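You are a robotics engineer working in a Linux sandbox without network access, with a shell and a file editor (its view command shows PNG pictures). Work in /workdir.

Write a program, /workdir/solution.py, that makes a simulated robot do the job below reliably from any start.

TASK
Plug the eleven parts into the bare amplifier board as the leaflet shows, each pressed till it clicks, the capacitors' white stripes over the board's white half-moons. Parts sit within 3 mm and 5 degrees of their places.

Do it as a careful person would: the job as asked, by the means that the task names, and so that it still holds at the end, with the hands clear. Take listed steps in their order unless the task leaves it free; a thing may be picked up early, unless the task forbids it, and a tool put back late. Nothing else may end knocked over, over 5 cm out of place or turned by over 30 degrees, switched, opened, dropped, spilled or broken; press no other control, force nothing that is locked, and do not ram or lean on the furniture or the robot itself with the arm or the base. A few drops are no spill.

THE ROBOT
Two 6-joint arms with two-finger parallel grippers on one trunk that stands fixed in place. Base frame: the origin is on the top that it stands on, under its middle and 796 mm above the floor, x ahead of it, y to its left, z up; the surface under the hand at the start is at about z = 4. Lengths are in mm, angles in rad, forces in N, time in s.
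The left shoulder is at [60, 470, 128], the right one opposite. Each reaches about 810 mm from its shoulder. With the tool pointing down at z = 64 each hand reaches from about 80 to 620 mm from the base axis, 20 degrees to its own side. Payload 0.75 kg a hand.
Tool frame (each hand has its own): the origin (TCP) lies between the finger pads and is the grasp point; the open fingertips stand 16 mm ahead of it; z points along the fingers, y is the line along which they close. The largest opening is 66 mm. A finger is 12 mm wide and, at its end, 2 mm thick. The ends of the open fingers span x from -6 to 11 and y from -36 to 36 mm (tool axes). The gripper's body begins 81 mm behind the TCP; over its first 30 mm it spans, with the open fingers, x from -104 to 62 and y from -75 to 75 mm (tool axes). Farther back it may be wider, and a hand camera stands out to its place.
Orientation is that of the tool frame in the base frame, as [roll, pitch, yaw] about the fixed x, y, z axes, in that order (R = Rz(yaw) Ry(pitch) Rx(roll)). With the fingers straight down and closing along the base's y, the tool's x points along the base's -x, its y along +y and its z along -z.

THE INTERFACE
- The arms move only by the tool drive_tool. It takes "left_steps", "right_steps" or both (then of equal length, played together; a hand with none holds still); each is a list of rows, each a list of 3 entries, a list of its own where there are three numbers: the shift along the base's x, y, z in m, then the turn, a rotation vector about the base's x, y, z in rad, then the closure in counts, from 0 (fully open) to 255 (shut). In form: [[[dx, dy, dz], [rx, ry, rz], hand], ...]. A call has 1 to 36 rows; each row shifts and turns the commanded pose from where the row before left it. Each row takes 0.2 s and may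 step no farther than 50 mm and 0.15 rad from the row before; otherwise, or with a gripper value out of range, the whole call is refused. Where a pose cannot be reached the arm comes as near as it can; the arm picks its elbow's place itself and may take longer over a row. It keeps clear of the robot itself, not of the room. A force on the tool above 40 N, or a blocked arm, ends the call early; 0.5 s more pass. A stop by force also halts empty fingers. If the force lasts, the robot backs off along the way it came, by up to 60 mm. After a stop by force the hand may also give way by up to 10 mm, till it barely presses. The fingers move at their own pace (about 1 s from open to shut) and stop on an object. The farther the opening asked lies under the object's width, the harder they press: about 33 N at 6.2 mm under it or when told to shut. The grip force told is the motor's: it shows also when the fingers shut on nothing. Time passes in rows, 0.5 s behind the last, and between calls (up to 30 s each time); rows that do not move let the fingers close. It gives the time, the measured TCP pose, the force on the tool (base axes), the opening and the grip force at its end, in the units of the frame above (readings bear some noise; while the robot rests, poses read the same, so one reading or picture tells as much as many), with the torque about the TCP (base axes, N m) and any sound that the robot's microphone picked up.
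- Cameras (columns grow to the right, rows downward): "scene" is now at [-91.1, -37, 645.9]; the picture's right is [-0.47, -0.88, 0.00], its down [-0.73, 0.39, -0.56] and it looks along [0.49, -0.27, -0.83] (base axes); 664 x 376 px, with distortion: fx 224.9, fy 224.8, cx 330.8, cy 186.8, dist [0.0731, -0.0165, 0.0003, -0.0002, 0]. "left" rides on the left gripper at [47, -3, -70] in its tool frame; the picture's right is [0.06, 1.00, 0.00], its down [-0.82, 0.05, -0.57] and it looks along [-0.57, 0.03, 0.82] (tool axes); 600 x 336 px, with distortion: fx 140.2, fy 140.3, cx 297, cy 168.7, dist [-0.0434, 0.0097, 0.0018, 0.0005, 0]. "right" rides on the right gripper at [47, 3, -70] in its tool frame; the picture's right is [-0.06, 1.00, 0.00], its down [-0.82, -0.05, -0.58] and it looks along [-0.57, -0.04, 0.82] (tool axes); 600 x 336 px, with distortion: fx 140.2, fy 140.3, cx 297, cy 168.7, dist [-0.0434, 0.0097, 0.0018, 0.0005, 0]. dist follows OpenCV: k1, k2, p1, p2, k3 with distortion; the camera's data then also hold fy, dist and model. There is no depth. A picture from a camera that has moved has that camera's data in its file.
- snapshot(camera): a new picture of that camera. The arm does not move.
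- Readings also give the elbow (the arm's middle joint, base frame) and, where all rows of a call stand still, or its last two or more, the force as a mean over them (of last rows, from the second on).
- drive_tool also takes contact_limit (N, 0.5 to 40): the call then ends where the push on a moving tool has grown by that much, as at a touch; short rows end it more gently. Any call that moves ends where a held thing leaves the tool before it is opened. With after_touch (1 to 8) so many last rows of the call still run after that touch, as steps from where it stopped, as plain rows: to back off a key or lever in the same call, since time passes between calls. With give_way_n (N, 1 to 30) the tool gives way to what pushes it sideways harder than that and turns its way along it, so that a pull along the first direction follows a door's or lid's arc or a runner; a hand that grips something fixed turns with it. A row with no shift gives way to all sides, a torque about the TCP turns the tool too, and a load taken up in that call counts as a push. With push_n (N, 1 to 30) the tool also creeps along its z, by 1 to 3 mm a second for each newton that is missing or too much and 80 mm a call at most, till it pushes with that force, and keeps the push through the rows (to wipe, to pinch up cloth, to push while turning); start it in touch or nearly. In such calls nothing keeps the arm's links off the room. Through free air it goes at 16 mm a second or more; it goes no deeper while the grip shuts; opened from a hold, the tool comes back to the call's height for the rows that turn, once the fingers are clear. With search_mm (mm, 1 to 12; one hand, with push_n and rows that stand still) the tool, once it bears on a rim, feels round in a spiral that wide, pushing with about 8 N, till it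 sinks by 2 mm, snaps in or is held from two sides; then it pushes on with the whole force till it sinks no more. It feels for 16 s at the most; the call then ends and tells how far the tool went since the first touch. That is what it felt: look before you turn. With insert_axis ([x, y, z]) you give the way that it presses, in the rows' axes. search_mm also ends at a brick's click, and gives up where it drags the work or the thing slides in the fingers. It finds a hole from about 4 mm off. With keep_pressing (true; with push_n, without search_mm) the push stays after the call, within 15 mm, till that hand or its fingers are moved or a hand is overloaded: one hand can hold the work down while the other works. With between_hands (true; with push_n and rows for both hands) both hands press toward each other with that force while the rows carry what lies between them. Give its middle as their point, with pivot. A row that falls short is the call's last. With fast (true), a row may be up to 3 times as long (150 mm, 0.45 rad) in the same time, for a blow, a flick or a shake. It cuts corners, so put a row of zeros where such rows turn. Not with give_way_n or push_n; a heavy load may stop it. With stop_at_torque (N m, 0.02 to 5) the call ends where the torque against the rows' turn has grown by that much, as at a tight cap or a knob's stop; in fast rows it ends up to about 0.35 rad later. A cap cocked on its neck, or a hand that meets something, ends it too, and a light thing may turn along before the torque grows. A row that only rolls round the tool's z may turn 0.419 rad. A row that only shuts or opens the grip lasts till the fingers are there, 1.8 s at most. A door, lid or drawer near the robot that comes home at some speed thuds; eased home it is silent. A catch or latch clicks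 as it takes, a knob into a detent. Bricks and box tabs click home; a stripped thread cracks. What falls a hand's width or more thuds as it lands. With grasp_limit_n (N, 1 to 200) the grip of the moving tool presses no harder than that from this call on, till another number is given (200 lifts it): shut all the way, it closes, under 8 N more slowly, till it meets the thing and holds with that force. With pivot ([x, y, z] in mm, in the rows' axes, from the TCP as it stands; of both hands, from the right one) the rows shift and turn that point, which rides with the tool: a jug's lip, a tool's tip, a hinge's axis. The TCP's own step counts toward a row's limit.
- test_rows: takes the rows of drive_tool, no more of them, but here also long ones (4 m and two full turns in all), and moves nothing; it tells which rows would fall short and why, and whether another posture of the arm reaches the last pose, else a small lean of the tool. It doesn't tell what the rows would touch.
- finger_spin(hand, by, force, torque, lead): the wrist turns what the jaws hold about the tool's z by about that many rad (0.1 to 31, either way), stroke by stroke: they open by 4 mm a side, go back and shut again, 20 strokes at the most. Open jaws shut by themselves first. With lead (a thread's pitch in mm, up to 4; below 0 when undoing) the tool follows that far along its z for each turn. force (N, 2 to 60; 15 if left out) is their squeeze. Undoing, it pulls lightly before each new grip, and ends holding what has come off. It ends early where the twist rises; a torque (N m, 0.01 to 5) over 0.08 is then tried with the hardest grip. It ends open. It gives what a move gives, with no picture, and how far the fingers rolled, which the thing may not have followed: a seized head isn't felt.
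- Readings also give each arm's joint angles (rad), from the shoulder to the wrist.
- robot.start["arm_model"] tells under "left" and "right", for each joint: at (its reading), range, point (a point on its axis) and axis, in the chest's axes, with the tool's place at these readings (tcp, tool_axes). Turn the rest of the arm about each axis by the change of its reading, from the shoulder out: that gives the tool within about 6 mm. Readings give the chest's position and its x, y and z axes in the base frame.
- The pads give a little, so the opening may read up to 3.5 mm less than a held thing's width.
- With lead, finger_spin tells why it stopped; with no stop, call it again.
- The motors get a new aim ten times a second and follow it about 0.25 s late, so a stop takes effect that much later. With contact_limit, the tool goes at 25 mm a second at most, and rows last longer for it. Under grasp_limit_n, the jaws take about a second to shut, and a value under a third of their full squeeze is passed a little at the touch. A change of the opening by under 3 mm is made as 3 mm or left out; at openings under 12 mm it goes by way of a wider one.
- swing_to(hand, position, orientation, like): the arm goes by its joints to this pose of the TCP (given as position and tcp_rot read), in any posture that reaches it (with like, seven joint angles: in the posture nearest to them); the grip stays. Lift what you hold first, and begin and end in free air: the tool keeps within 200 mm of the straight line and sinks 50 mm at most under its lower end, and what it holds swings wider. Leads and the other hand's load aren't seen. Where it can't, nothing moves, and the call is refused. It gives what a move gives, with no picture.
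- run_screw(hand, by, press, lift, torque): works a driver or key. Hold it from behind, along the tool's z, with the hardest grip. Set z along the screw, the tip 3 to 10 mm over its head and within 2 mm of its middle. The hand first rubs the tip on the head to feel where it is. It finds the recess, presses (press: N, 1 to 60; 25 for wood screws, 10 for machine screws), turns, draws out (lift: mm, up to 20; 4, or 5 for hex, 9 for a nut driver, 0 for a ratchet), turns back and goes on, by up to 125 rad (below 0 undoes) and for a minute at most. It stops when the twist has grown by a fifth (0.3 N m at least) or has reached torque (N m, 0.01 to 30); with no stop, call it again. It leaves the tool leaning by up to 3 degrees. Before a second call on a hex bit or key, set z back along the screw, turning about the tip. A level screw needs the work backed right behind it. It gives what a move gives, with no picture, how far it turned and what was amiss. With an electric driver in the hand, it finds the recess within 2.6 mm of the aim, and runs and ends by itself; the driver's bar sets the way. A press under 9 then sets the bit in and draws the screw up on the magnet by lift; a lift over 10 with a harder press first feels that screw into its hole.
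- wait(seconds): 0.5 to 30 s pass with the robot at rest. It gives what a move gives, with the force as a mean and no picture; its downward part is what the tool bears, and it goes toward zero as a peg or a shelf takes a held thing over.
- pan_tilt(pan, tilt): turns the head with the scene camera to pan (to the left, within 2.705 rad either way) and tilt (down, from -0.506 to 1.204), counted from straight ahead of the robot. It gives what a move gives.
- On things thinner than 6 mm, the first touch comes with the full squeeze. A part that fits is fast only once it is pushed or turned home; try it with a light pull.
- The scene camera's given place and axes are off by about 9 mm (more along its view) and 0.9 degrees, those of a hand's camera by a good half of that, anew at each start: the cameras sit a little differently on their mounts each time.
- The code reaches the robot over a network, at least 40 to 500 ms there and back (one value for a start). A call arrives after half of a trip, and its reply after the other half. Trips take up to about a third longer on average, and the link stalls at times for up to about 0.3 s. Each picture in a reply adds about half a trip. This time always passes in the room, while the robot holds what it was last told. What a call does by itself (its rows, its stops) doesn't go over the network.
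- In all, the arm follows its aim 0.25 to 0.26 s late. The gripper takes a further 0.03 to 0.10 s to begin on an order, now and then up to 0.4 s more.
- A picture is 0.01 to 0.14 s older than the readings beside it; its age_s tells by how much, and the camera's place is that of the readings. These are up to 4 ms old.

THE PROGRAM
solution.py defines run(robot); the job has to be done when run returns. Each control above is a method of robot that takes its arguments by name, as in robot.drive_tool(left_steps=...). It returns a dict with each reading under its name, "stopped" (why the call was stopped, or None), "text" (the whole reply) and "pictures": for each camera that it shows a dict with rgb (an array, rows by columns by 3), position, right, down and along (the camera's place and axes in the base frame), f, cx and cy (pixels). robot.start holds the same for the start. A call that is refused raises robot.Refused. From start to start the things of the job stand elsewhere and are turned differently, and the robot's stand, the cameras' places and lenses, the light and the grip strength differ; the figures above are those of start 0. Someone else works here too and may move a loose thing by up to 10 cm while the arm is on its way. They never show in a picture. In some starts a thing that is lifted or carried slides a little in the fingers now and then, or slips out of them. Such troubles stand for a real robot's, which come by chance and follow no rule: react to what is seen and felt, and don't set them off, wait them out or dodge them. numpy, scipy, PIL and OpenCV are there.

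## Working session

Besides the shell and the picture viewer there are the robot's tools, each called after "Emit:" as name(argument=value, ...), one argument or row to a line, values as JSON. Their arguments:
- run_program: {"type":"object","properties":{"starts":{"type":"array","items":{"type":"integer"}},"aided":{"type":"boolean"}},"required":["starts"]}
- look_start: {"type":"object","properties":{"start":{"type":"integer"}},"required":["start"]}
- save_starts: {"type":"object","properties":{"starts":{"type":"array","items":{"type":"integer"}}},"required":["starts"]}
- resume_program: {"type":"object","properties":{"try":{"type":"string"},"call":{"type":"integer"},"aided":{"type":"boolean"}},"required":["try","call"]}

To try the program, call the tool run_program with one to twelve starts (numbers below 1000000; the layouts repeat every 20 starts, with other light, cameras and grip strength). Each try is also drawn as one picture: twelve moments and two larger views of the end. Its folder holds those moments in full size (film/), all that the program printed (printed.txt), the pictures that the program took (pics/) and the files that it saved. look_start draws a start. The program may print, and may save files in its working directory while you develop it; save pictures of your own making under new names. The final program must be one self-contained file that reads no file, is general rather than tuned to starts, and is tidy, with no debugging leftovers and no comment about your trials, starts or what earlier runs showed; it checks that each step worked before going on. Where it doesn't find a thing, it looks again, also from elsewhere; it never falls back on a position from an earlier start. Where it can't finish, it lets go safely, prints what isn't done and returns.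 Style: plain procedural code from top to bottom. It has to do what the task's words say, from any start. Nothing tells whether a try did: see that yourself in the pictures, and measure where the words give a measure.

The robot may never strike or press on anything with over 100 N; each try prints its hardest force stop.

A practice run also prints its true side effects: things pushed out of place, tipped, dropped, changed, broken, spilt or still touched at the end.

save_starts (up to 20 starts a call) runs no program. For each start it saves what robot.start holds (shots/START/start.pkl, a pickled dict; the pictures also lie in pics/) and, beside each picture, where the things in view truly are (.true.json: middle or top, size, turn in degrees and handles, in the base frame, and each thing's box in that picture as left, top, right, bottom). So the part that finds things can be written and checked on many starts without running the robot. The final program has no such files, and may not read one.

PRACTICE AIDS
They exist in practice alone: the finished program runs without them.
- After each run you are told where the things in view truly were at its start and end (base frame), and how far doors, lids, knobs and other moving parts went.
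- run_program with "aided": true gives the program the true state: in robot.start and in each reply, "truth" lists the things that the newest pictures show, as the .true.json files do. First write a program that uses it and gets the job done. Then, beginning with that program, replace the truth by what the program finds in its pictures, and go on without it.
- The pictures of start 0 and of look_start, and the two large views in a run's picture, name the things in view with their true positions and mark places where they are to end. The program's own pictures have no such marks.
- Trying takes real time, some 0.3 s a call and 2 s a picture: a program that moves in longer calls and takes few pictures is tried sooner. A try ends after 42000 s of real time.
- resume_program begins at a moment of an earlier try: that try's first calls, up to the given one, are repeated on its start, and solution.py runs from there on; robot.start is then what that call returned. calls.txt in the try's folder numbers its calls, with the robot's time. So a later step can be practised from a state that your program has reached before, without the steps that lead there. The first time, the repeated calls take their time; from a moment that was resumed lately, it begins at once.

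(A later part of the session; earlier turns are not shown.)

```bash
cd /workdir; cat src/70_main.py src/60_plan.py
```

```text
# ---------------------------------------------------------------- the job

# The parts that are easiest to make out come first, so that they are not taken for others.
KINDS = ('terminal', 'terminal', 'relay', 'relay', 'transformer', 'film capacitor', 'choke', 'blue capacitor',
         'tall capacitor', 'tall capacitor', 'cooler')
TRIES = 12


def start_up(robot):
    """Parks both arms out of the scene camera's way."""
    WORLD.clear()
    WORLD.update(robot=robot, stands=[], snaps=0, pops=0, rounds=0, stale=False, shoves=[])
    WORLD['parts'] = [{'shape': SHAPES[kind], 'pose': None, 'site': None, 'fast': False, 'straight': True,
                       'inspected': False, 'failed': [], 'visited': [], 'lean': 0.0} for kind in KINDS]
    for hand in HANDS:
        ARM[hand] = {'errors': np.zeros(len(ARM_ERRORS)), 'eye': CAMERA_MOUNTS[hand], 'tint': np.ones(3, np.float32),
                     'closure': 0, 'held': None, 'sides': np.zeros(6), 'drift': DRIFT_LIMIT}
    read(robot.start)
    for hand in HANDS:
        ARM[hand]['aim'] = ARM[hand]['joints'].copy()
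        swing(hand, backward(hand, parking_pose(hand)))


def explore():
    """Calibrates the arms and finds everything on the bench; tells whether that worked."""
    rough = WORLD['board'] = WORLD['bench'] = find_board()
    if rough is None:
        return False
    sightings, views = [], []
    for hand in ('right', 'left'):
        WORLD['leaflet'] = WORLD['bench'] @ shift(LEAFLET_FOOT - 10, 0, MAT_TOP)
        WORLD['heights'] = bench_map([])
        call_up(hand)
        taken = calibrate_hand(hand, sightings, rough)
        if taken is None:
            return False
        taken += survey(hand)
        ARM[hand]['tint'] = tint(taken)
        views += taken
    take_stock([place_view(view) for view in views])
    return True


def choose(site):
    """The part to take for a site and the plan for it, or None for both. A part that lies on the board comes first."""
    loose = [part for part in WORLD['parts'] if part['shape']['kind'] == SITES[site][0] and not part['fast']]
    for part in loose:
        if part['pose'] is not None and not (part['sure'] and (upright(part['pose']) or part['inspected'])):
            inspect(part)
    return min(((part, plan(part, site)) for part in loose if part['pose'] is not None), default=(None, None),
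               key=lambda choice: choice[1]['cost'] - 10 * lies_on(fixtures()[0], middle_of(choice[0])))


def deliver(hand, places):
    """Puts the held part down at the best place that will take it."""
    part = ARM[hand]['held']
    measure_grip(hand, look(hand))
    for _ in range(4):
        place = destination(hand, part, places)
        if place is None or put(hand, place) or not holding(hand):
            break
        for other in places:
            other['remaining'] += 0.6 * (np.linalg.norm(place_pose(other)[:3, 3] - place_pose(place)[:3, 3]) < 10)
    if holding(hand):
        set_aside(hand)


def fill(site):
    """Plugs a part into a site; tells whether it clicked in."""
    searches = 0
    for _ in range(TRIES):
        if WORLD['stale']:
            look_round()
        part, way = choose(site)
        if part is not None and (way['cramped'] or len(part['failed']) > 1) and make_room(part):
            continue
        if part is None or np.isinf(way['cost']):
            searches += 1
            if searches > 3:
                break
            WORLD['stale'] = True
            continue
        if pick(part, way['hand'], way['grasp'], way['width']):
            deliver(way['hand'], way['places'])
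            if part['site'] == site:
                part['fast'] = part['fast'] or press_on_top(part)
                if part['fast'] and part['shape']['round']:
                    straighten(part)
                if part['fast']:
                    return True
                part.update(site=None, sure=False)
    return False


def press_again():
    """Presses the plugged parts, the latest first, while one that was heard to come out has not clicked again."""
    plugged = sorted((part for part in WORLD['parts'] if part['fast']), key=lambda part: -part['site'])
    for part in plugged:
        if WORLD['snaps'] - WORLD['pops'] < sum(other['fast'] for other in plugged):
            press_on_top(part)


def open_sites():
    filled = [part['site'] for part in WORLD['parts'] if part['fast']]
    return [site for site in range(len(SITES)) if site not in filled]


def free_hands():
    """Lays down what the hands hold and takes them up into free air."""
    for hand in HANDS:
        rise(hand)
        if holding(hand):
            set_aside(hand)
    WORLD['stale'] = True


def run(robot):
    start_up(robot)
    if not explore():
        print('Not done: the board was not made out, so no part is plugged in.')
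        return
    for _ in range(2):
        for site in open_sites():
            try:
                fill(site)
                press_again()
            except (robot.Refused, ArithmeticError, LookupError, TypeError, ValueError, cv2.error) as trouble:
                print('Broke off at a', SITES[site][0], '-', trouble)
                free_hands()
    for hand in HANDS:
        park(hand)
    if open_sites():
        print('Not done. Not plugged in:', ', '.join(SITES[site][0] for site in open_sites()))
    for part in WORLD['parts']:
        if part['fast'] and part['lean'] > 5:
            print('Not done: a', part['shape']['kind'], 'is plugged in, but was not seen to stand straight.')


# ---------------------------------------------------------------- planning grasps and regrasps

CONTACT = np.array([3.4, 0, 12])
GRIP_ROOM = 6.0
PAD_GIVE = 1.2
# Room to the sides, room underneath, and the drawback of having no more than that.
BODY_CROWDING = ((3, 3, 1.0), (6, 6, 0.25), (12, 11, 0.0))
FINGER_CROWDING = ((-3, -1, 5.0), (-1.5, 0, 2.5), (0, 0.5, 1.0), (1.5, 1, 0.35), (3, 1.5, 0.1), (6, 3, 0.0))


def roll_of(form, placed):
    """The turn about its axis by which a lying round part is off a flat side, in degrees."""
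    return np.degrees(np.arctan2(placed[2, 1], placed[2, 0])) if form['round'] and abs(placed[2, 2]) < 0.7 else 0.0


def grasps(form, placed):
    """The tool's poses in a part's frame, with the width gripped and the drawback of each."""
    depth, width, height = form['size']
    azimuths = np.arange(0, 360, 22.5 if form['round'] else 90)
    spins = np.array([turn('z', roll_of(form, placed) + azimuth) for azimuth in azimuths])
    asides = (0, -1.7, 1.7) if form['round'] else (0, -1.7, 1.7, -3.4, 3.4)
    rows = []
    for level, aside, angle in itertools.product(np.linspace(min(height / 2, 10), height - 4, 3), asides,
                                                 range(0, 360, 15)):
        drawback = 0.02 * max(level - 10, 0) + 0.1 * (level > height - 5) + 0.01 * aside**2
        rows.append((shift(aside, 0, level) @ turn('y', angle), drawback, False))
    for side, skew, aside, up, angle in itertools.product((90, -90), (0, -12, 12, -22, 22), (0, -1.7, 1.7), (0, 1.5),
                                                          range(-30, 31, 15)):
        frame = shift(z=(height - PIN_LENGTH) / 2) @ turn('x', side) @ turn('z', skew) @ shift(aside, 0, up)
        rows.append((frame @ turn('y', angle), 0.8 + 0.05 * aside**2 + 0.1 * up + 0.04 * abs(skew), True))
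    frames, drawbacks, endwise = (np.array(column) for column in zip(*rows))
    widths = np.where(endwise, height + PIN_LENGTH, np.where(azimuths % 180 == 0, width, depth)[:, None])
    tools = spins[:, None] @ frames @ DOWN @ shift(*-CONTACT)
    tipping = 0.35 * (form['kind'] in STRIPED) * tools[..., 1, 1] ** 2  # held along its pins, a can may swivel
    return tools.reshape(-1, 4, 4), widths.ravel(), (drawbacks + tipping).ravel()


def clearance_maps(part):
    heights = height_map(part)
    return {margin: widened(heights, margin) for margin in (-3, -1.5, 0, 1.5, 3, 6, 12)}


def crowding(tools, widths, maps):
    """The drawback of having the gripper at these poses, from how near it comes to things."""
    costs = np.full(len(tools), np.inf)
    for margin, room, cost in BODY_CROWDING:
        chosen = np.flatnonzero(np.isfinite(costs) | (margin == 3))
        costs[chosen[headroom(maps[margin], tools[chosen], BODY_POINTS) > room]] = cost
    for width in np.unique(widths):
        chosen = np.flatnonzero((widths == width) & np.isfinite(costs))
        extra = np.full(len(tools), np.inf)
        for margin, room, cost in FINGER_CROWDING:
            chosen = chosen[headroom(maps[margin], tools[chosen], finger_points(width + GRIP_ROOM)) > room]
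            extra[chosen] = cost
        costs += np.where(widths == width, extra, 0)
    return costs


def awkwardness(hand, tools):
    """The drawback of an arm's posture at these poses."""
    joints = joints_for(hand, tools)
    stretch = np.maximum(0, 0.9 - joints[:, 2]) + np.maximum(0, 0.7 - joints[:, 4])
    costs = 0.6 * stretch + 0.02 * joints[:, 3] ** 2 + 0.01 * joints[:, 5] ** 2
    return np.where(reachable(joints, 0.07) & reachable(joints_for(hand, shift(z=45) @ tools), 0.04), costs, np.inf)


def ratings(placed, on_board, tools, widths, maps):
    """The cost of holding a part at a pose by each of these grasps, for each hand."""
    tools = placed @ tools
    leans = np.degrees(np.arccos(np.clip(-tools[:, 2, 2], -1, 1)))
    chosen = np.flatnonzero((leans < 54) & (abs(tools[:, 2, 1]) < 0.42))
    costs = np.full((2, len(tools)), np.inf)
    costs[:, chosen] = [awkwardness(hand, tools[chosen]) for hand in HANDS]
    chosen = np.flatnonzero(np.isfinite(costs).any(0))
    costs[:, chosen] += 0.5 + (2.5 if on_board else 0.15) * (leans[chosen] / 45) ** 2 + 2 * tools[chosen, 2, 1] ** 2 \
        + crowding(tools[chosen], widths[chosen], maps)
    return costs


def place_pose(place):
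    """The pose of a part at a place, which goes with the board or with its stand."""
    if 'stand' in place:
        return place['stand']['pose'] @ place['local']
    return WORLD['board' if place['kind'] == 'board' else 'bench'] @ place['local']


def board_places(part, site):
    return [{'kind': 'board', 'site': site, 'local': shift(*SITES[site][1:3]) @ turn('z', angle), 'cost': 0.0}
            for angle in part['shape']['turns']]


def slot_places(part, maps):
    """The free places where a part can be stood in a slot."""
    ys = np.linspace(-1, 1, 6) * (STAND_SIZE[1] - part['shape']['size'][1] / 2 - 5)
    places = [{'kind': 'slot', 'stand': stand, 'local': shift(x, y) @ turn('z', angle), 'cost': 0.2 + abs(y) / 600}
              for stand, x, y, angle in itertools.product(WORLD['stands'], SLOTS, ys, (0, 180))]
    return [place for place in places if headroom(maps[6], place_pose(place), part['shape']['body']) > -2]


def side_attitudes(part, yaws):
    """The attitudes of a part on its side that suit its grasps."""
    return [turn('z', yaw) @ turn('y', 90) @ turn('z', roll - roll_of(part['shape'], part['pose']))
            for roll, yaw in itertools.product(range(0, 360, 90), yaws)]


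def groove_places(part, maps):
    """The free places where a round part can be laid along a slot, which keeps it from rolling."""
    form, attitudes = part['shape'], side_attitudes(part, (90, -90))
    places = [{'kind': 'groove', 'stand': stand, 'cost': 0.1,
               'local': shift(x, y, form['size'][0] / 2) @ lying @ shift(*-form['middle'])}
              for stand, x, y, lying in itertools.product(WORLD['stands'], SLOTS, (-45, 0, 45), attitudes)]
    return [place for place in places if form['round'] and headroom(maps[6], place_pose(place), form['hull']) > -2]


def table_spots(heights):
    """Free spots on the table in front of the board, one on each side and one in the middle."""
    ring = np.c_[np.r_[arc(12, np.arange(0, 360, 45)), arc(26, np.arange(0, 360, 20))], np.zeros(26)]
    spots = []
    for ys in ((200, 160, 230), (120, 90, 60), (-110, -150, -70)):
        points = apply(WORLD['bench'], corners((-170, -200, -130), ys, [TABLE_TOP]))
        spots += [point for point in points if headroom(heights, shift(*point), ring) > -2][:1]
    return spots


def table_places(part, maps):
    """Free places on the table where a part can be laid on a side."""
    form, places = part['shape'], []
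    for point, lying in itertools.product(table_spots(maps[12]), side_attitudes(part, range(0, 360, 45))):
        tall = np.ptp(apply(lying, form['body'])[:, 2]) - form['size'].min()
        places.append({'kind': 'table', 'local': inverse(WORLD['bench']) @ laid(form, lying, point),
                       'cost': 0.01 * tall + 2 * form['round']})
    return places


def plan(part, site):
    """The cheapest way of a part to its site, by as many regrasps as it takes.

    Gives the hand and the grasp to begin with, the places to choose from, each with the cost that remains from there,
    and whether the part is hard to get at.
    """
    maps = clearance_maps(part)
    tools, widths, drawbacks = grasps(part['shape'], part['pose'])
    start = ratings(part['pose'], False, tools, widths, maps) + drawbacks
    for hand, grasp in part['failed']:
        start[HANDS.index(hand)] += 1.5 * (np.linalg.norm(tools[:, :3, :3] - grasp[:3, :3], axis=(1, 2)) < 0.5)
    places, costs = [], []
    for more, enough in ((board_places(part, site), 2.3), (slot_places(part, maps), 3.3),
                         (groove_places(part, maps), 6.0 * part['shape']['round']), (table_places(part, maps), np.inf)):
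        for place, old in itertools.product(more, part['visited'] + [part['pose']]):
            place['cost'] += np.less(difference(part['shape'], place_pose(place), old), (20, 0.4)).all()
        places += more
        costs += [ratings(place_pose(place), place['kind'] == 'board', tools, widths, maps) for place in more]
        table = np.array(costs)
        final = np.array([place['kind'] == 'board' for place in places])
        remaining, stays = np.where(final, 0, np.inf), [place['cost'] for place in places]
        for _ in range(4):
            onward = (table + remaining[:, None, None]).min(0)
            remaining = np.where(final, 0, (table + drawbacks + onward).min((1, 2)) + stays)
        totals = start + (table + remaining[:, None, None]).min(0)
        if totals.min() < enough:
            break
    for place, cost in zip(places, remaining):
        place['remaining'] = cost
    side, index = np.unravel_index(np.argmin(totals), totals.shape)
    return {'cost': totals.min(), 'hand': HANDS[side], 'grasp': tools[index], 'width': widths[index], 'places': places,
            'cramped': start.min() > 3}


def destination(hand, part, places):
    """The best of the places for a part as it is held, or None."""
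    maps, side = clearance_maps(part), HANDS.index(hand)
    tools, widths = inverse(part['in hand'])[None], np.array([ARM[hand]['opening'] + PAD_GIVE])
    costs = [place['remaining'] + ratings(place_pose(place), place['kind'] == 'board', tools, widths, maps)[side, 0]
             for place in places]
    return places[int(np.argmin(costs))] if np.isfinite(min(costs)) else None
```

```bash
cd /workdir; sed -n 85,150p runs/020_start163/trace.txt | cut -c1-200; cat devlog.py | head -120
```

```text
import pickle, time, traceback, sys as _sys
CAP = 2300
DEV = {'clock': 0, 'n': 0, 'depth': 0}
def tilts():
    tr=DEV['last'].get('truth')
    if not tr: return ''
    things=tr if isinstance(tr,list) else tr['things']
    DEV['b']=next((np.array(t['centre']) for t in things if 'bare amp' in t['name']),DEV.get('b',np.zeros(3)))
    return ' '.join('%s%st%s'%(t['name'][0],(np.array(t['centre'])-DEV['b']).round(),t['tilt']) for t in things if 'striped' in t['name'] and abs(t['centre'][1]-DEV['b'][1])<80 and abs(t['centre'][0]-DEV['b'][0])<55)
class Logged:
    def __init__(s,robot):
        s.r=robot; s.start=robot.start; s.Refused=robot.Refused; s.f=open('log.pkl','wb')
    def __getattr__(s,n):
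        def call(**k):
            o=getattr(s.r,n)(**k); DEV['n']+=1; DEV['clock']=o.get('clock',DEV['clock']); DEV['last']=o
            pickle.dump((n,k,dict(o)),s.f); s.f.flush()
            h='left' if 'left_steps' in k else 'right'
            if DEV['clock']>CAP: raise KeyboardInterrupt
            if o.get('stopped') or o.get('heard'): note('   !!',h,o.get('heard'),str(o.get('stopped'))[:110],o.get('the %s tool went since the first touch'%h,''))
            elif 'search_mm' in k: note('   !! search ended',o.get('the %s tool went since the first touch'%h,''))
            return o
        return call
def note(*a):
    with open('trace.txt','a') as f: print('%3d %6.1f'%(DEV['n'],DEV['clock']),' '*DEV['depth'],*a,file=f)
def brief(x):
    if isinstance(x,np.ndarray) and x.shape==(4,4): return 'T%s/%d/%d'%(x[:3,3].round(1),np.degrees(np.arccos(np.clip(x[2,2],-1,1))),heading(x))
    if isinstance(x,np.ndarray): return str(x.round(2)) if x.size<8 else 'arr'
    if isinstance(x,dict):
        if 'site' in x and 'shape' in x: return x['shape']['kind'][:5]+'@'+(brief(x['pose']) if x['pose'] is not None else 'None')+('' if x.get('sure') else '?')
        if 'remaining' in x: return x['kind']+brief(place_pose(x))
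        if 'grasp' in x: return 'plan(%.2f %s w%.0f)'%(x['cost'],x['hand'],x['width'])
        if 'text' in x: return ''
        return 'view' if 'rgb' in x else 'dict'
    if isinstance(x,(list,tuple)): return '['+' '.join(brief(y) for y in x[:3])+']' if len(x)<4 else '[%d]'%len(x)
    if isinstance(x,(float,np.floating)): return '%.2f'%x
    return str(x)
def snap_state(tag):
    def slim(d): return {k:v for k,v in d.items() if k not in ('robot','rays','heights')}
    pickle.dump((tag,DEV['n'],{h:slim(ARM[h]) for h in HANDS},slim(WORLD),WORLD['heights'].astype(np.float16) if tag in('fill',) else None),DEV['states']); DEV['states'].flush()
def wrap(name,pre=False,extra=None,state=False):
    f=globals()[name]
    def g(*a,**k):
        if state: snap_state(name)
        if pre: note('>',name,*map(brief,a))
        before=extra(None,*a) if extra else None
        DEV['depth']+=1
        try: r=f(*a,**k)
        except Exception:
            if name=='fill': note(traceback.format_exc())
            raise
        finally: DEV['depth']-=1
        note('<' if pre else '-',name,*(map(brief,a) if not pre else ()),'=',brief(r),extra([before],*a) if extra else '')
        return r
    globals()[name]=g
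def delta(a,b): t=twist(b@inverse(a)); return '%s %s'%((b[:3,3]-a[:3,3]).round(1),np.degrees(t[3:]).round(1))
WORDS={'terminal':'terminal','relay':'relay','film capacitor':'film','choke':'choke','blue capacitor':'short blue','tall capacitor':'tall','cooler':'cooling','transformer':'transformer'}
def truth(part,T):
    try:
        tr=DEV['last'].get('truth')
        if not tr: return ''
        things=tr if isinstance(tr,list) else tr['things']
        for t in things:
            if 'bare amp' in t['name']: DEV['off']=np.array(t['centre'])+(0,0,9)-WORLD['board'][:3,3]
        mid=apply(T,(0,0,(part['shape']['size'][2]-6)/2))+DEV.get('off',0)
        c=[t for t in things if WORDS[part['shape']['kind']] in t['name']]
        if not c: return 'TR none'
        t=min(c,key=lambda t:np.linalg.norm(np.array(t['centre'])-mid))
        return 'TR d%s yaw %.0f (%.0f) tilt %s/%.0f'%((np.array(t['centre'])-mid).round(1),(t['yaw']+90-heading(T)+90)%180-90,t['yaw'],t['tilt'],np.degrees(np.arccos(np.clip(T[2,2],-1,1))))
    except Exception as e: return 'TRERR '+repr(e)+str(tr)[:200]
def x_grip(b,h,*a):
    p=ARM[h]['held']
    return p['in hand'].copy() if b is None else delta(b[0],p['in hand'])+' op %.1f '%ARM[h]['opening']+DEV.get('verdict','')+' '+truth(p,tool_pose(h)@p['in hand'])
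def x_refit(b,p,*a): return p['pose'].copy() if b is None else (delta(b[0],p['pose']) +truth(p,p['pose']) if p['pose'] is not None else '')+DEV.get('verdict','')
def x_board(b,*a): return WORLD['board'].copy() if b is None else delta(b[0],WORLD['board'])
def x_stand(b,s,*a): return s['pose'].copy() if b is None else delta(b[0],s['pose'])
def x_tool(b,h,point,*a):
    if b is None: return apply(tool_pose(h),point)
    return 'moved %s F %s yaw %.1f Mz %.2f'%((apply(tool_pose(h),point)-b[0]).round(1),DEV['last'][h+'_force'],heading(tool_pose(h)),ARM[h]['torque'])+' '+tilts()
def x_poke(b,h,place,off,*a):
    if b is None: return ARM[h]['held']
    T=tool_pose(h); Pl=place_pose(place); tx=(inverse(Pl)@T)[:2,0]
    return 'z %.1f F %s toolx %s'%((T@b[0]['in hand'])[2,3]-Pl[2,3],DEV['last'][h+'_force'],tx.round(1))
_lower=lower
def lower(h,goal,height,depth):
    r=_lower(h,goal,height,depth)
    if depth!=1 or ARM[h]['held'] is None: note('  lower miss',(apply(tool_pose(h),CONTACT)-apply(goal,CONTACT)).round(1),DEV['last'][h+'_force'])
    return r
def x_open(b,h,*a): return '' if b is None else 'op %.1f'%ARM[h]['opening']
def x_part(b,p,*a): return '' if b is None else brief(p)+' merit %.2f'%p.get('merit',0)
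def x_stock(b,*a): return '' if b is None else ''.join('\n           '+brief(p)+' %.2f'%p.get('merit',0) for p in WORLD['parts'] if not p['fast'])
_match=match
def match(*a,**k):
    r=_match(*a,**k); v=r[1]; DEV['verdict0']=DEV.get('verdict',''); DEV['verdict']=' g%.2f m%.2f n%d'%(v[0]/max(v[2],1),v[1]/max(v[2],1),v[2]); return r
_travel=travel
def travel(hand,goal,*a):
    r=_travel(hand,goal,*a)
    if not r: note('   travel failed',hand,brief(goal))
    return r
wrap('fill',True,state=True); wrap('pick',True,state=True); wrap('put',True,state=True); wrap('press_on_top',True); wrap('look_round',True,state=True); wrap('inspect',False,x_part,True); wrap('set_aside',True); wrap('shove',True)
wrap('measure_grip',extra=x_grip,state=True); wrap('refit',extra=x_refit,state=True); wrap('track_board',extra=x_board,state=True); wrap('track_stand',extra=x_stand,state=True)
wrap('bear',extra=x_tool); wrap('lean_of',extra=lambda b,p,*a: truth(p,p['pose'])+DEV.get('verdict','') if b else '',state=True); wrap('straighten',True); wrap('work_in'); wrap('anchored'); wrap('poke',extra=x_poke); wrap('plan'); wrap('take_stock',extra=x_stock,state=True); wrap('set_opening',extra=x_open);  wrap('locate_board')
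job=run
def run(robot):
    np.set_printoptions(precision=2,suppress=True,linewidth=200)
    DEV['states']=open('states.pkl','wb'); t=time.process_time()
    try: job(Logged(robot))
    except KeyboardInterrupt: print('cap')
    except Exception: note(traceback.format_exc()); print(traceback.format_exc()[-300:])
    note('cpu',time.process_time()-t); print('fast',sum(p['fast'] for p in WORLD['parts']),int(DEV['clock']))
```

```bash
cd /workdir; sed -n 85,300p runs/020_start164/trace.txt | grep -v "^.*bear" | cut -c1-170 | head -190
```

```text
137  305.0    - track_board view 12 = True [-0.1 -0.2  0.1] [0. 0. 0.]
140  312.1    - poke right boardT[354.9 -47.4  25.5]/0/0 [4.20 0 0] 4 = [ 3.92  0.28 -0.  ] z 5.5 F [1.4, 1.7, 14.2] toolx [-0.9  0.4]
141  312.1    - measure_grip right view [-2 2] = None [ 0.1  0.  -0. ] [-0.  0. -0.] op 14.5  g1.73 m0.14 n481 TR d[-0.9 -0.3  0.5] yaw 11 (-79) tilt 1/0
141  312.1    - track_board view 3 = True [-0.   0.3  0.1] [ 0.   0.  -0.1]
143  318.9    - poke right boardT[355.  -47.   25.6]/0/0 [ 0.09 -0.11 -0.01] = [-0.09 -0.49 -0.01] z 4.7 F [3.9, 4.9, 15.6] toolx [-0.9  0.4]
144  320.1    - work_in right boardT[355.  -47.   25.6]/0/0 0.00 = False 
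146  326.2    - poke right boardT[355.  -47.   25.6]/0/0 [ 0.14  0.23 -0.  ] = [-0.32 -0.86 -0.  ] z 5.9 F [2.3, 3.0, 15.1] toolx [-0.9  0.4]
148  332.1    - poke right boardT[355.  -47.   25.6]/0/0 [0.21 0.8  0.02] = [-0.31  0.58  0.01] z 5.8 F [-0.9, -1.0, 14.6] toolx [-0.9  0.4]
150  338.1    - poke right boardT[355.  -47.   25.6]/0/0 [0.69 0.26 0.02] = [ 0.59 -0.4   0.01] z 4.7 F [1.2, 2.6, 13.0] toolx [-0.9  0.4]
151  339.3    - work_in right boardT[355.  -47.   25.6]/0/0 -0.15 = False 
153  345.7    - poke right boardT[355.  -47.   25.6]/0/0 [ 0.61  0.63 -0.04] = [ 1.02 -0.86 -0.04] z 5.8 F [1.8, 2.2, 14.1] toolx [-0.9  0.4]
155  351.7    - poke right boardT[355.  -47.   25.6]/0/0 [0.32 0.83 0.01] = [ 0.64 -0.16  0.01] z 4.6 F [0.9, 0.6, 11.1] toolx [-0.9  0.4]
156  352.9    - work_in right boardT[355.  -47.   25.6]/0/0 -0.19 = False 
158  359.3    - poke right boardT[355.  -47.   25.6]/0/0 [0.11 1.03 0.04] = [-0.75  0.81  0.04] z 6.0 F [2.7, 4.9, 14.6] toolx [-0.9  0.4]
160  361.1    - measure_grip right view = None [ 0. -0.  0.] [-0.  0.  0.] op 14.5  g2.03 m0.15 n491 TR d[-1.   0.3  0.3] yaw 10 (-78) tilt 1/0
160  361.1   < put = False 
160  361.1   > put right boardT[355.  -47.   25.6]/0/0
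163  363.7    - measure_grip right view [4] = None [-0. -0.  0.] [0. 0. 0.] op 14.5  g2.17 m0.12 n481 TR d[-0.9 -0.4  0.5] yaw 11 (-79) tilt 1/0
163  363.7    - track_board view 12 = True [ 0.1 -0.2 -0.2] [0. 0. 0.]
166  371.0    - poke right boardT[355.  -47.2  25.4]/0/0 [4.20 0 0] 4 = [ 3.29 -0.44  0.  ] z 6.1 F [-0.4, 1.4, 13.8] toolx [-0.9  0.4]
167  371.0    - measure_grip right view [-2 2] = None [-0.1  0.  -0. ] [-0.  0.  0.] op 14.5  g1.74 m0.13 n484 TR d[-0.6 -0.5  0.5] yaw 11 (-79) tilt 1/0
167  371.0    - track_board view 3 = True [ 0.1 -0.1  0.3] [ 0.  0. -0.]
169  377.6    - poke right boardT[355.1 -47.3  25.7]/0/0 [ 0.4   0.25 -0.02] = [ 0.52 -0.1  -0.01] z 4.1 F [2.2, 3.4, 16.4] toolx [-0.9  0.4]
170  378.8    - work_in right boardT[355.1 -47.3  25.7]/0/0 0.00 = False 
172  385.2    - poke right boardT[355.1 -47.3  25.7]/0/0 [ 0.11  0.32 -0.02] = [-0.55 -0.04 -0.01] z 5.7 F [1.3, 1.8, 15.4] toolx [-0.9  0.4]
174  391.1    - poke right boardT[355.1 -47.3  25.7]/0/0 [0.52 0.47 0.01] = [ 1.27 -0.8   0.  ] z 5.5 F [1.4, 3.3, 15.8] toolx [-0.9  0.4]
176  397.1    - poke right boardT[355.1 -47.3  25.7]/0/0 [0.13 0.86 0.04] = [-0.34  0.67  0.03] z 5.3 F [3.8, 6.5, 14.8] toolx [-0.9  0.4]
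178  403.0    - poke right boardT[355.1 -47.3  25.7]/0/0 [0.37 0.24 0.01] = [ 1.34 -0.45  0.01] z 5.5 F [1.2, 2.9, 14.4] toolx [-0.9  0.4]
180  408.9    - poke right boardT[355.1 -47.3  25.7]/0/0 [0.15 0.28 0.01] = [0.16 0.25 0.  ] z 4.2 F [-1.7, -2.6, 13.8] toolx [-0.9  0.4]
181  410.2    - work_in right boardT[355.1 -47.3  25.7]/0/0 -0.50 = False 
183  416.5    - poke right boardT[355.1 -47.3  25.7]/0/0 [-0.08 -0.04  0.06] = [ 0.67 -0.95  0.06] z 4.4 F [3.9, 5.6, 16.4] toolx [-0.9  0.3]
184  417.8    - work_in right boardT[355.1 -47.3  25.7]/0/0 -0.50 = False 
186  419.8    - measure_grip right view = None [ 0. -0.  0.] [-0.  0.  0.] op 14.5  g1.97 m0.14 n490 TR d[-0.3  0.2  0.1] yaw 9 (-78) tilt 1/0
186  419.8   < put = False 
186  419.8   > set_aside right
190  429.0      lower miss [-0.2  0.2  1.2] [-3.1, -7.0, 23.7]
192  431.3    - set_opening right 26.70 = True op 26.4
193  433.1   < set_aside = None 
205  475.9   - inspect choke@T[ 189.8 -209.6    8.7]/90/-62? = None choke@T[ 189.8 -209.6    8.7]/90/-62? merit 1.52
205  475.9   - plan choke@T[ 189.8 -209.6    8.7]/90/-62? 5 = plan(4.40 right w16) 
205  475.9   > pick choke@T[ 189.8 -209.6    8.7]/90/-62? right T[-12.3  -1.5  15.9]/104/-172 16.00
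206  484.7    - set_opening right 32.00 = True op 32.5
208  489.8    - refit choke@T[ 190.2 -209.9    8.5]/90/-61? [view] = True [ 0.4 -0.3 -0.1] [ 0.  -0.2 -0.1]TR d[-0.8  0.1  0.2] yaw -86 (-57) tilt 90/91 g3.33 m0.45 n398
210  491.7    - refit choke@T[ 190.  -209.7    8.5]/90/-59? [view] = True [-0.2  0.2 -0.1] [ 0.1 -0.2 -0.2]TR d[-0.6 -0.2  0.3] yaw -88 (-57) tilt 90/90 g3.24 m0.51 n487
211  495.3      lower miss [-0.4 -0.  -0.1] [0.2, 0.8, 2.5]
212  496.6    - set_opening right 0 = True op 14.5
213  498.1   < pick = True 
214  498.1   - measure_grip right view = None [-0.2 -0.  -0.1] [ 0. -0. -0.] op 14.5  g3.81 m0.37 n539 TR d[-0.8 -0.4  0.7] yaw -88 (-57) tilt 90/90
214  498.1   > put right grooveT[326.8  58.6  23.9]/89/179
217  505.1    - measure_grip right view [4] = None [ 0.2 -0.   0.1] [ 0.  0. -0.] op 14.5  g2.20 m0.80 n536 TR d[-0.6 -0.6 -0.4] yaw -87 (-180) tilt 90/90
217  505.1    - track_stand dict view [326.83  58.59  23.91] = True [-1.7  0.  -0. ] [0. 0. 0.]
219  511.3      lower miss [ 0.3 -0.2  0.5] [1.6, 0.5, 8.8]
221  513.8    - set_opening right 26.70 = True op 26.4
222  515.7   < put = True 
228  535.8   - inspect choke@T[326.7  58.7  24.4]/91/64 = None choke@T[326.7  58.7  24.4]/91/64 merit 1.35
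228  535.8   - plan choke@T[326.7  58.7  24.4]/91/64 5 = plan(3.12 right w16) 
228  535.8   > pick choke@T[326.7  58.7  24.4]/91/64 right T[-12.6   0.2  15.6]/135/0 16.00
230  544.7    - set_opening right 32.00 = True op 32.5
233  551.4    - refit choke@T[325.4  59.   24.2]/91/38 [view] = True [-1.3  0.3 -0.2] [-0.7 -0.4 -0.3]TR d[-0.5 -0.8  0.6] yaw 51 (180) tilt 90/91 g3.65 m0.32 n588
235  553.5    - refit choke@T[325.8  59.2  24.4]/90/24 [view] = True [0.4 0.2 0.2] [-0.4 -0.  -0.1]TR d[-0.9 -1.   0.3] yaw 66 (180) tilt 90/91 g3.86 m0.28 n577
236  558.7      lower miss [-0.5 -0.6  0.2] [1.0, 0.4, 1.9]
237  560.0    - set_opening right 0 = True op 14.5
238  562.0   < pick = True 
239  562.0   - measure_grip right view = None [-0.2 -0.  -0.1] [-0. -0.  0.] op 14.5  g4.42 m0.31 n421 TR d[-0.4 -0.6 -0.3] yaw 56 (180) tilt 90/91
239  562.0   > put right slotT[ 327.  -247.    16.1]/0/0
241  568.5    - measure_grip right view [4] = None [ 0.1 -0.   0.1] [-0. -0. -0.] op 14.2  g2.56 m0.52 n390 TR d[-0.7 -0.5  1.7] yaw -7 (-97) tilt 2/0
241  568.5    - track_stand dict view [ 326.96 -246.99   16.07] = True [ 0.2 -0.  -0. ] [0. 0. 0.]
244  574.5    - poke right slotT[ 327.2 -247.    16.1]/0/0 [-5.50 0 0] 4 = [-5.75 -0.18  0.  ] z 5.0 F [1.5, 2.6, 9.9] toolx [ 0.7 -0. ]
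245  574.5    - measure_grip right view [-2 2] = None [-0.2  0.1 -0.2] [ 0. -0.  0.] op 14.5  g3.15 m0.17 n426 TR d[ 0.  -0.9  0.1] yaw -7 (-97) tilt 3/0
245  574.5    - track_stand dict view [ 327.21 -246.99   16.07] = True [-0.7  0.   0. ] [0. 0. 0.]
247  580.0    - poke right slotT[ 326.5 -247.    16.1]/0/0 [ 0.04  0.91 -0.01] = [-0.05  0.03 -0.01] z 0.3 F [1.4, 0.4, 5.3] toolx [ 0.7 -0. ]
250  583.4    - set_opening right 21.70 = True op 21.5
252  585.7    - refit choke@T[ 324.7 -252.6   16.2]/1/0 [view] = True [ 0.8 -0.2 -0.3] [ 0.  0. -0.]TR d[0.1 0.1 1. ] yaw -8 (-99) tilt 0/1 g3.20 m0.25 n298
252  585.7   < put = True 
252  585.7   - plan choke@T[ 324.7 -252.6   16.2]/1/0 5 = plan(1.00 right w16) 
252  585.7   > pick choke@T[ 324.7 -252.6   16.2]/1/0 right T[ 1.3  3.1 21.5]/180/-112 16.00
253  587.5    - set_opening right 32.00 = True op 32.5
256  593.1    - refit choke@T[ 324.5 -252.7   16.2]/1/0 [view] = True [-0.1 -0.1 -0. ] [ 0. -0.  0.]TR d[0.3 0.2 1. ] yaw -8 (-99) tilt 0/1 g3.65 m0.15 n364
258  595.1    - refit choke@T[ 324.6 -252.5   16.2]/1/0 [view] = True [ 0.1  0.2 -0. ] [ 0. -0.  0.]TR d[0.2 0.1 1. ] yaw -8 (-99) tilt 0/1 g3.65 m0.15 n438
259  599.0      lower miss [-0.8 -1.4 -0.6] [0.2, -0.1, 2.8]
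260  603.0      lower miss [-0.3 -0.4 -0.6] [0.6, 0.7, 2.0]
261  604.2    - set_opening right 0 = True op 14.5
262  605.7   < pick = True 
263  605.7   - measure_grip right view = None [ 0.1 -0.   0.1] [-0. -0.  0.] op 14.5  g3.65 m0.12 n489 TR d[0.3 0.1 1. ] yaw -8 (-98) tilt 0/1
263  605.7   > put right boardT[355.1 -47.3  25.7]/0/0
265  609.9    - measure_grip right view [4] = None [-0.2  0.1 -0.1] [0. 0. 0.] op 14.5  g2.50 m0.11 n492 TR d[-0.4 -0.1 -0.4] yaw -8 (-98) tilt 1/1
265  609.9    - track_board view 12 = True [ 0.1  0.2 -0.3] [0.  0.  0.1]
268  616.9    - poke right boardT[355.  -47.1  25.4]/0/0 [4.20 0 0] 4 = [ 3.77 -0.57 -0.01] z 6.3 F [1.6, 3.3, 17.0] toolx [-0.4 -0.9]
269  616.9    - measure_grip right view [-2 2] = None [-0.1 -0.1 -0. ] [-0.  0. -0.] op 14.5  g1.51 m0.11 n491 TR d[0.1 0.3 0.5] yaw -8 (-98) tilt 1/0
269  616.9    - track_board view 3 = True [ 0.2 -0.1 -0.1] [0.  0.  0.1]
271  623.7    - poke right boardT[355.1 -47.2  25.3]/0/0 [ 0.18  0.31 -0.  ] = [ 1.28 -0.49 -0.01] z 6.1 F [2.4, 3.4, 17.4] toolx [-0.4 -0.9]
273  629.5    - poke right boardT[355.1 -47.2  25.3]/0/0 [-0.26  0.48 -0.  ] = [-0.72 -0.09 -0.01] z 1.3 F [4.5, 6.0, 11.1] toolx [-0.4 -0.9]
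291  656.0    SWEEP 6 0 +5:4.6/0.01/-3 +5:9.1/-0.03/1 +5:13.6/-0.01/6 +5:17.6/-0.12/9 +5:21.1/-0.19/9 -5:16.2/0.00/4 -5:11.7/0.01/-1 -5:6.8/0.02/-6 -5:3.1/0.18/-8 -5:-0.2
301  675.4    SWEEP 4 0 +9:7.5/-0.18/8 +9:15.1/-0.14/8 +9:22.6/-0.22/8 -9:13.7/0.03/0 -9:5.2/0.08/-9 -9:-2.1/0.24/-9 -9:-10.2/0.13/-9 -9:-18.1/0.15/-9 +9:-9.5/-0.02/0 +9:
303  677.6    - set_opening right 26.70 = True op 26.4
304  679.5   < put = True 
304  679.5   > press_on_top choke@T[355.1 -47.2  25.3]/0/0
305  680.6    - set_opening right 8.00 = True op 9.0
308  683.4    - track_board view 12 = True [-0.1  0.1  0.1] [ 0.   0.  -0.1]
310  688.9      lower miss [ 0.4 -0.4  0.5] [1.2, 0.7, 2.3]
315  695.5        !! right snap None 
316  697.5   < press_on_top = True 
316  697.5   > straighten choke@T[355.1 -47.1  25.4]/0/0
317  697.5    - lean_of choke@T[355.1 -47.1  25.4]/0/0 view = 0.68 TR d[-0.1  0.   0.5] yaw 8 (-82) tilt 0/0 g1.77 m0.12 n339
317  697.5   < straighten = None 
317  697.5  < fill = True 
318  697.5  cpu 126.22799669199999
```

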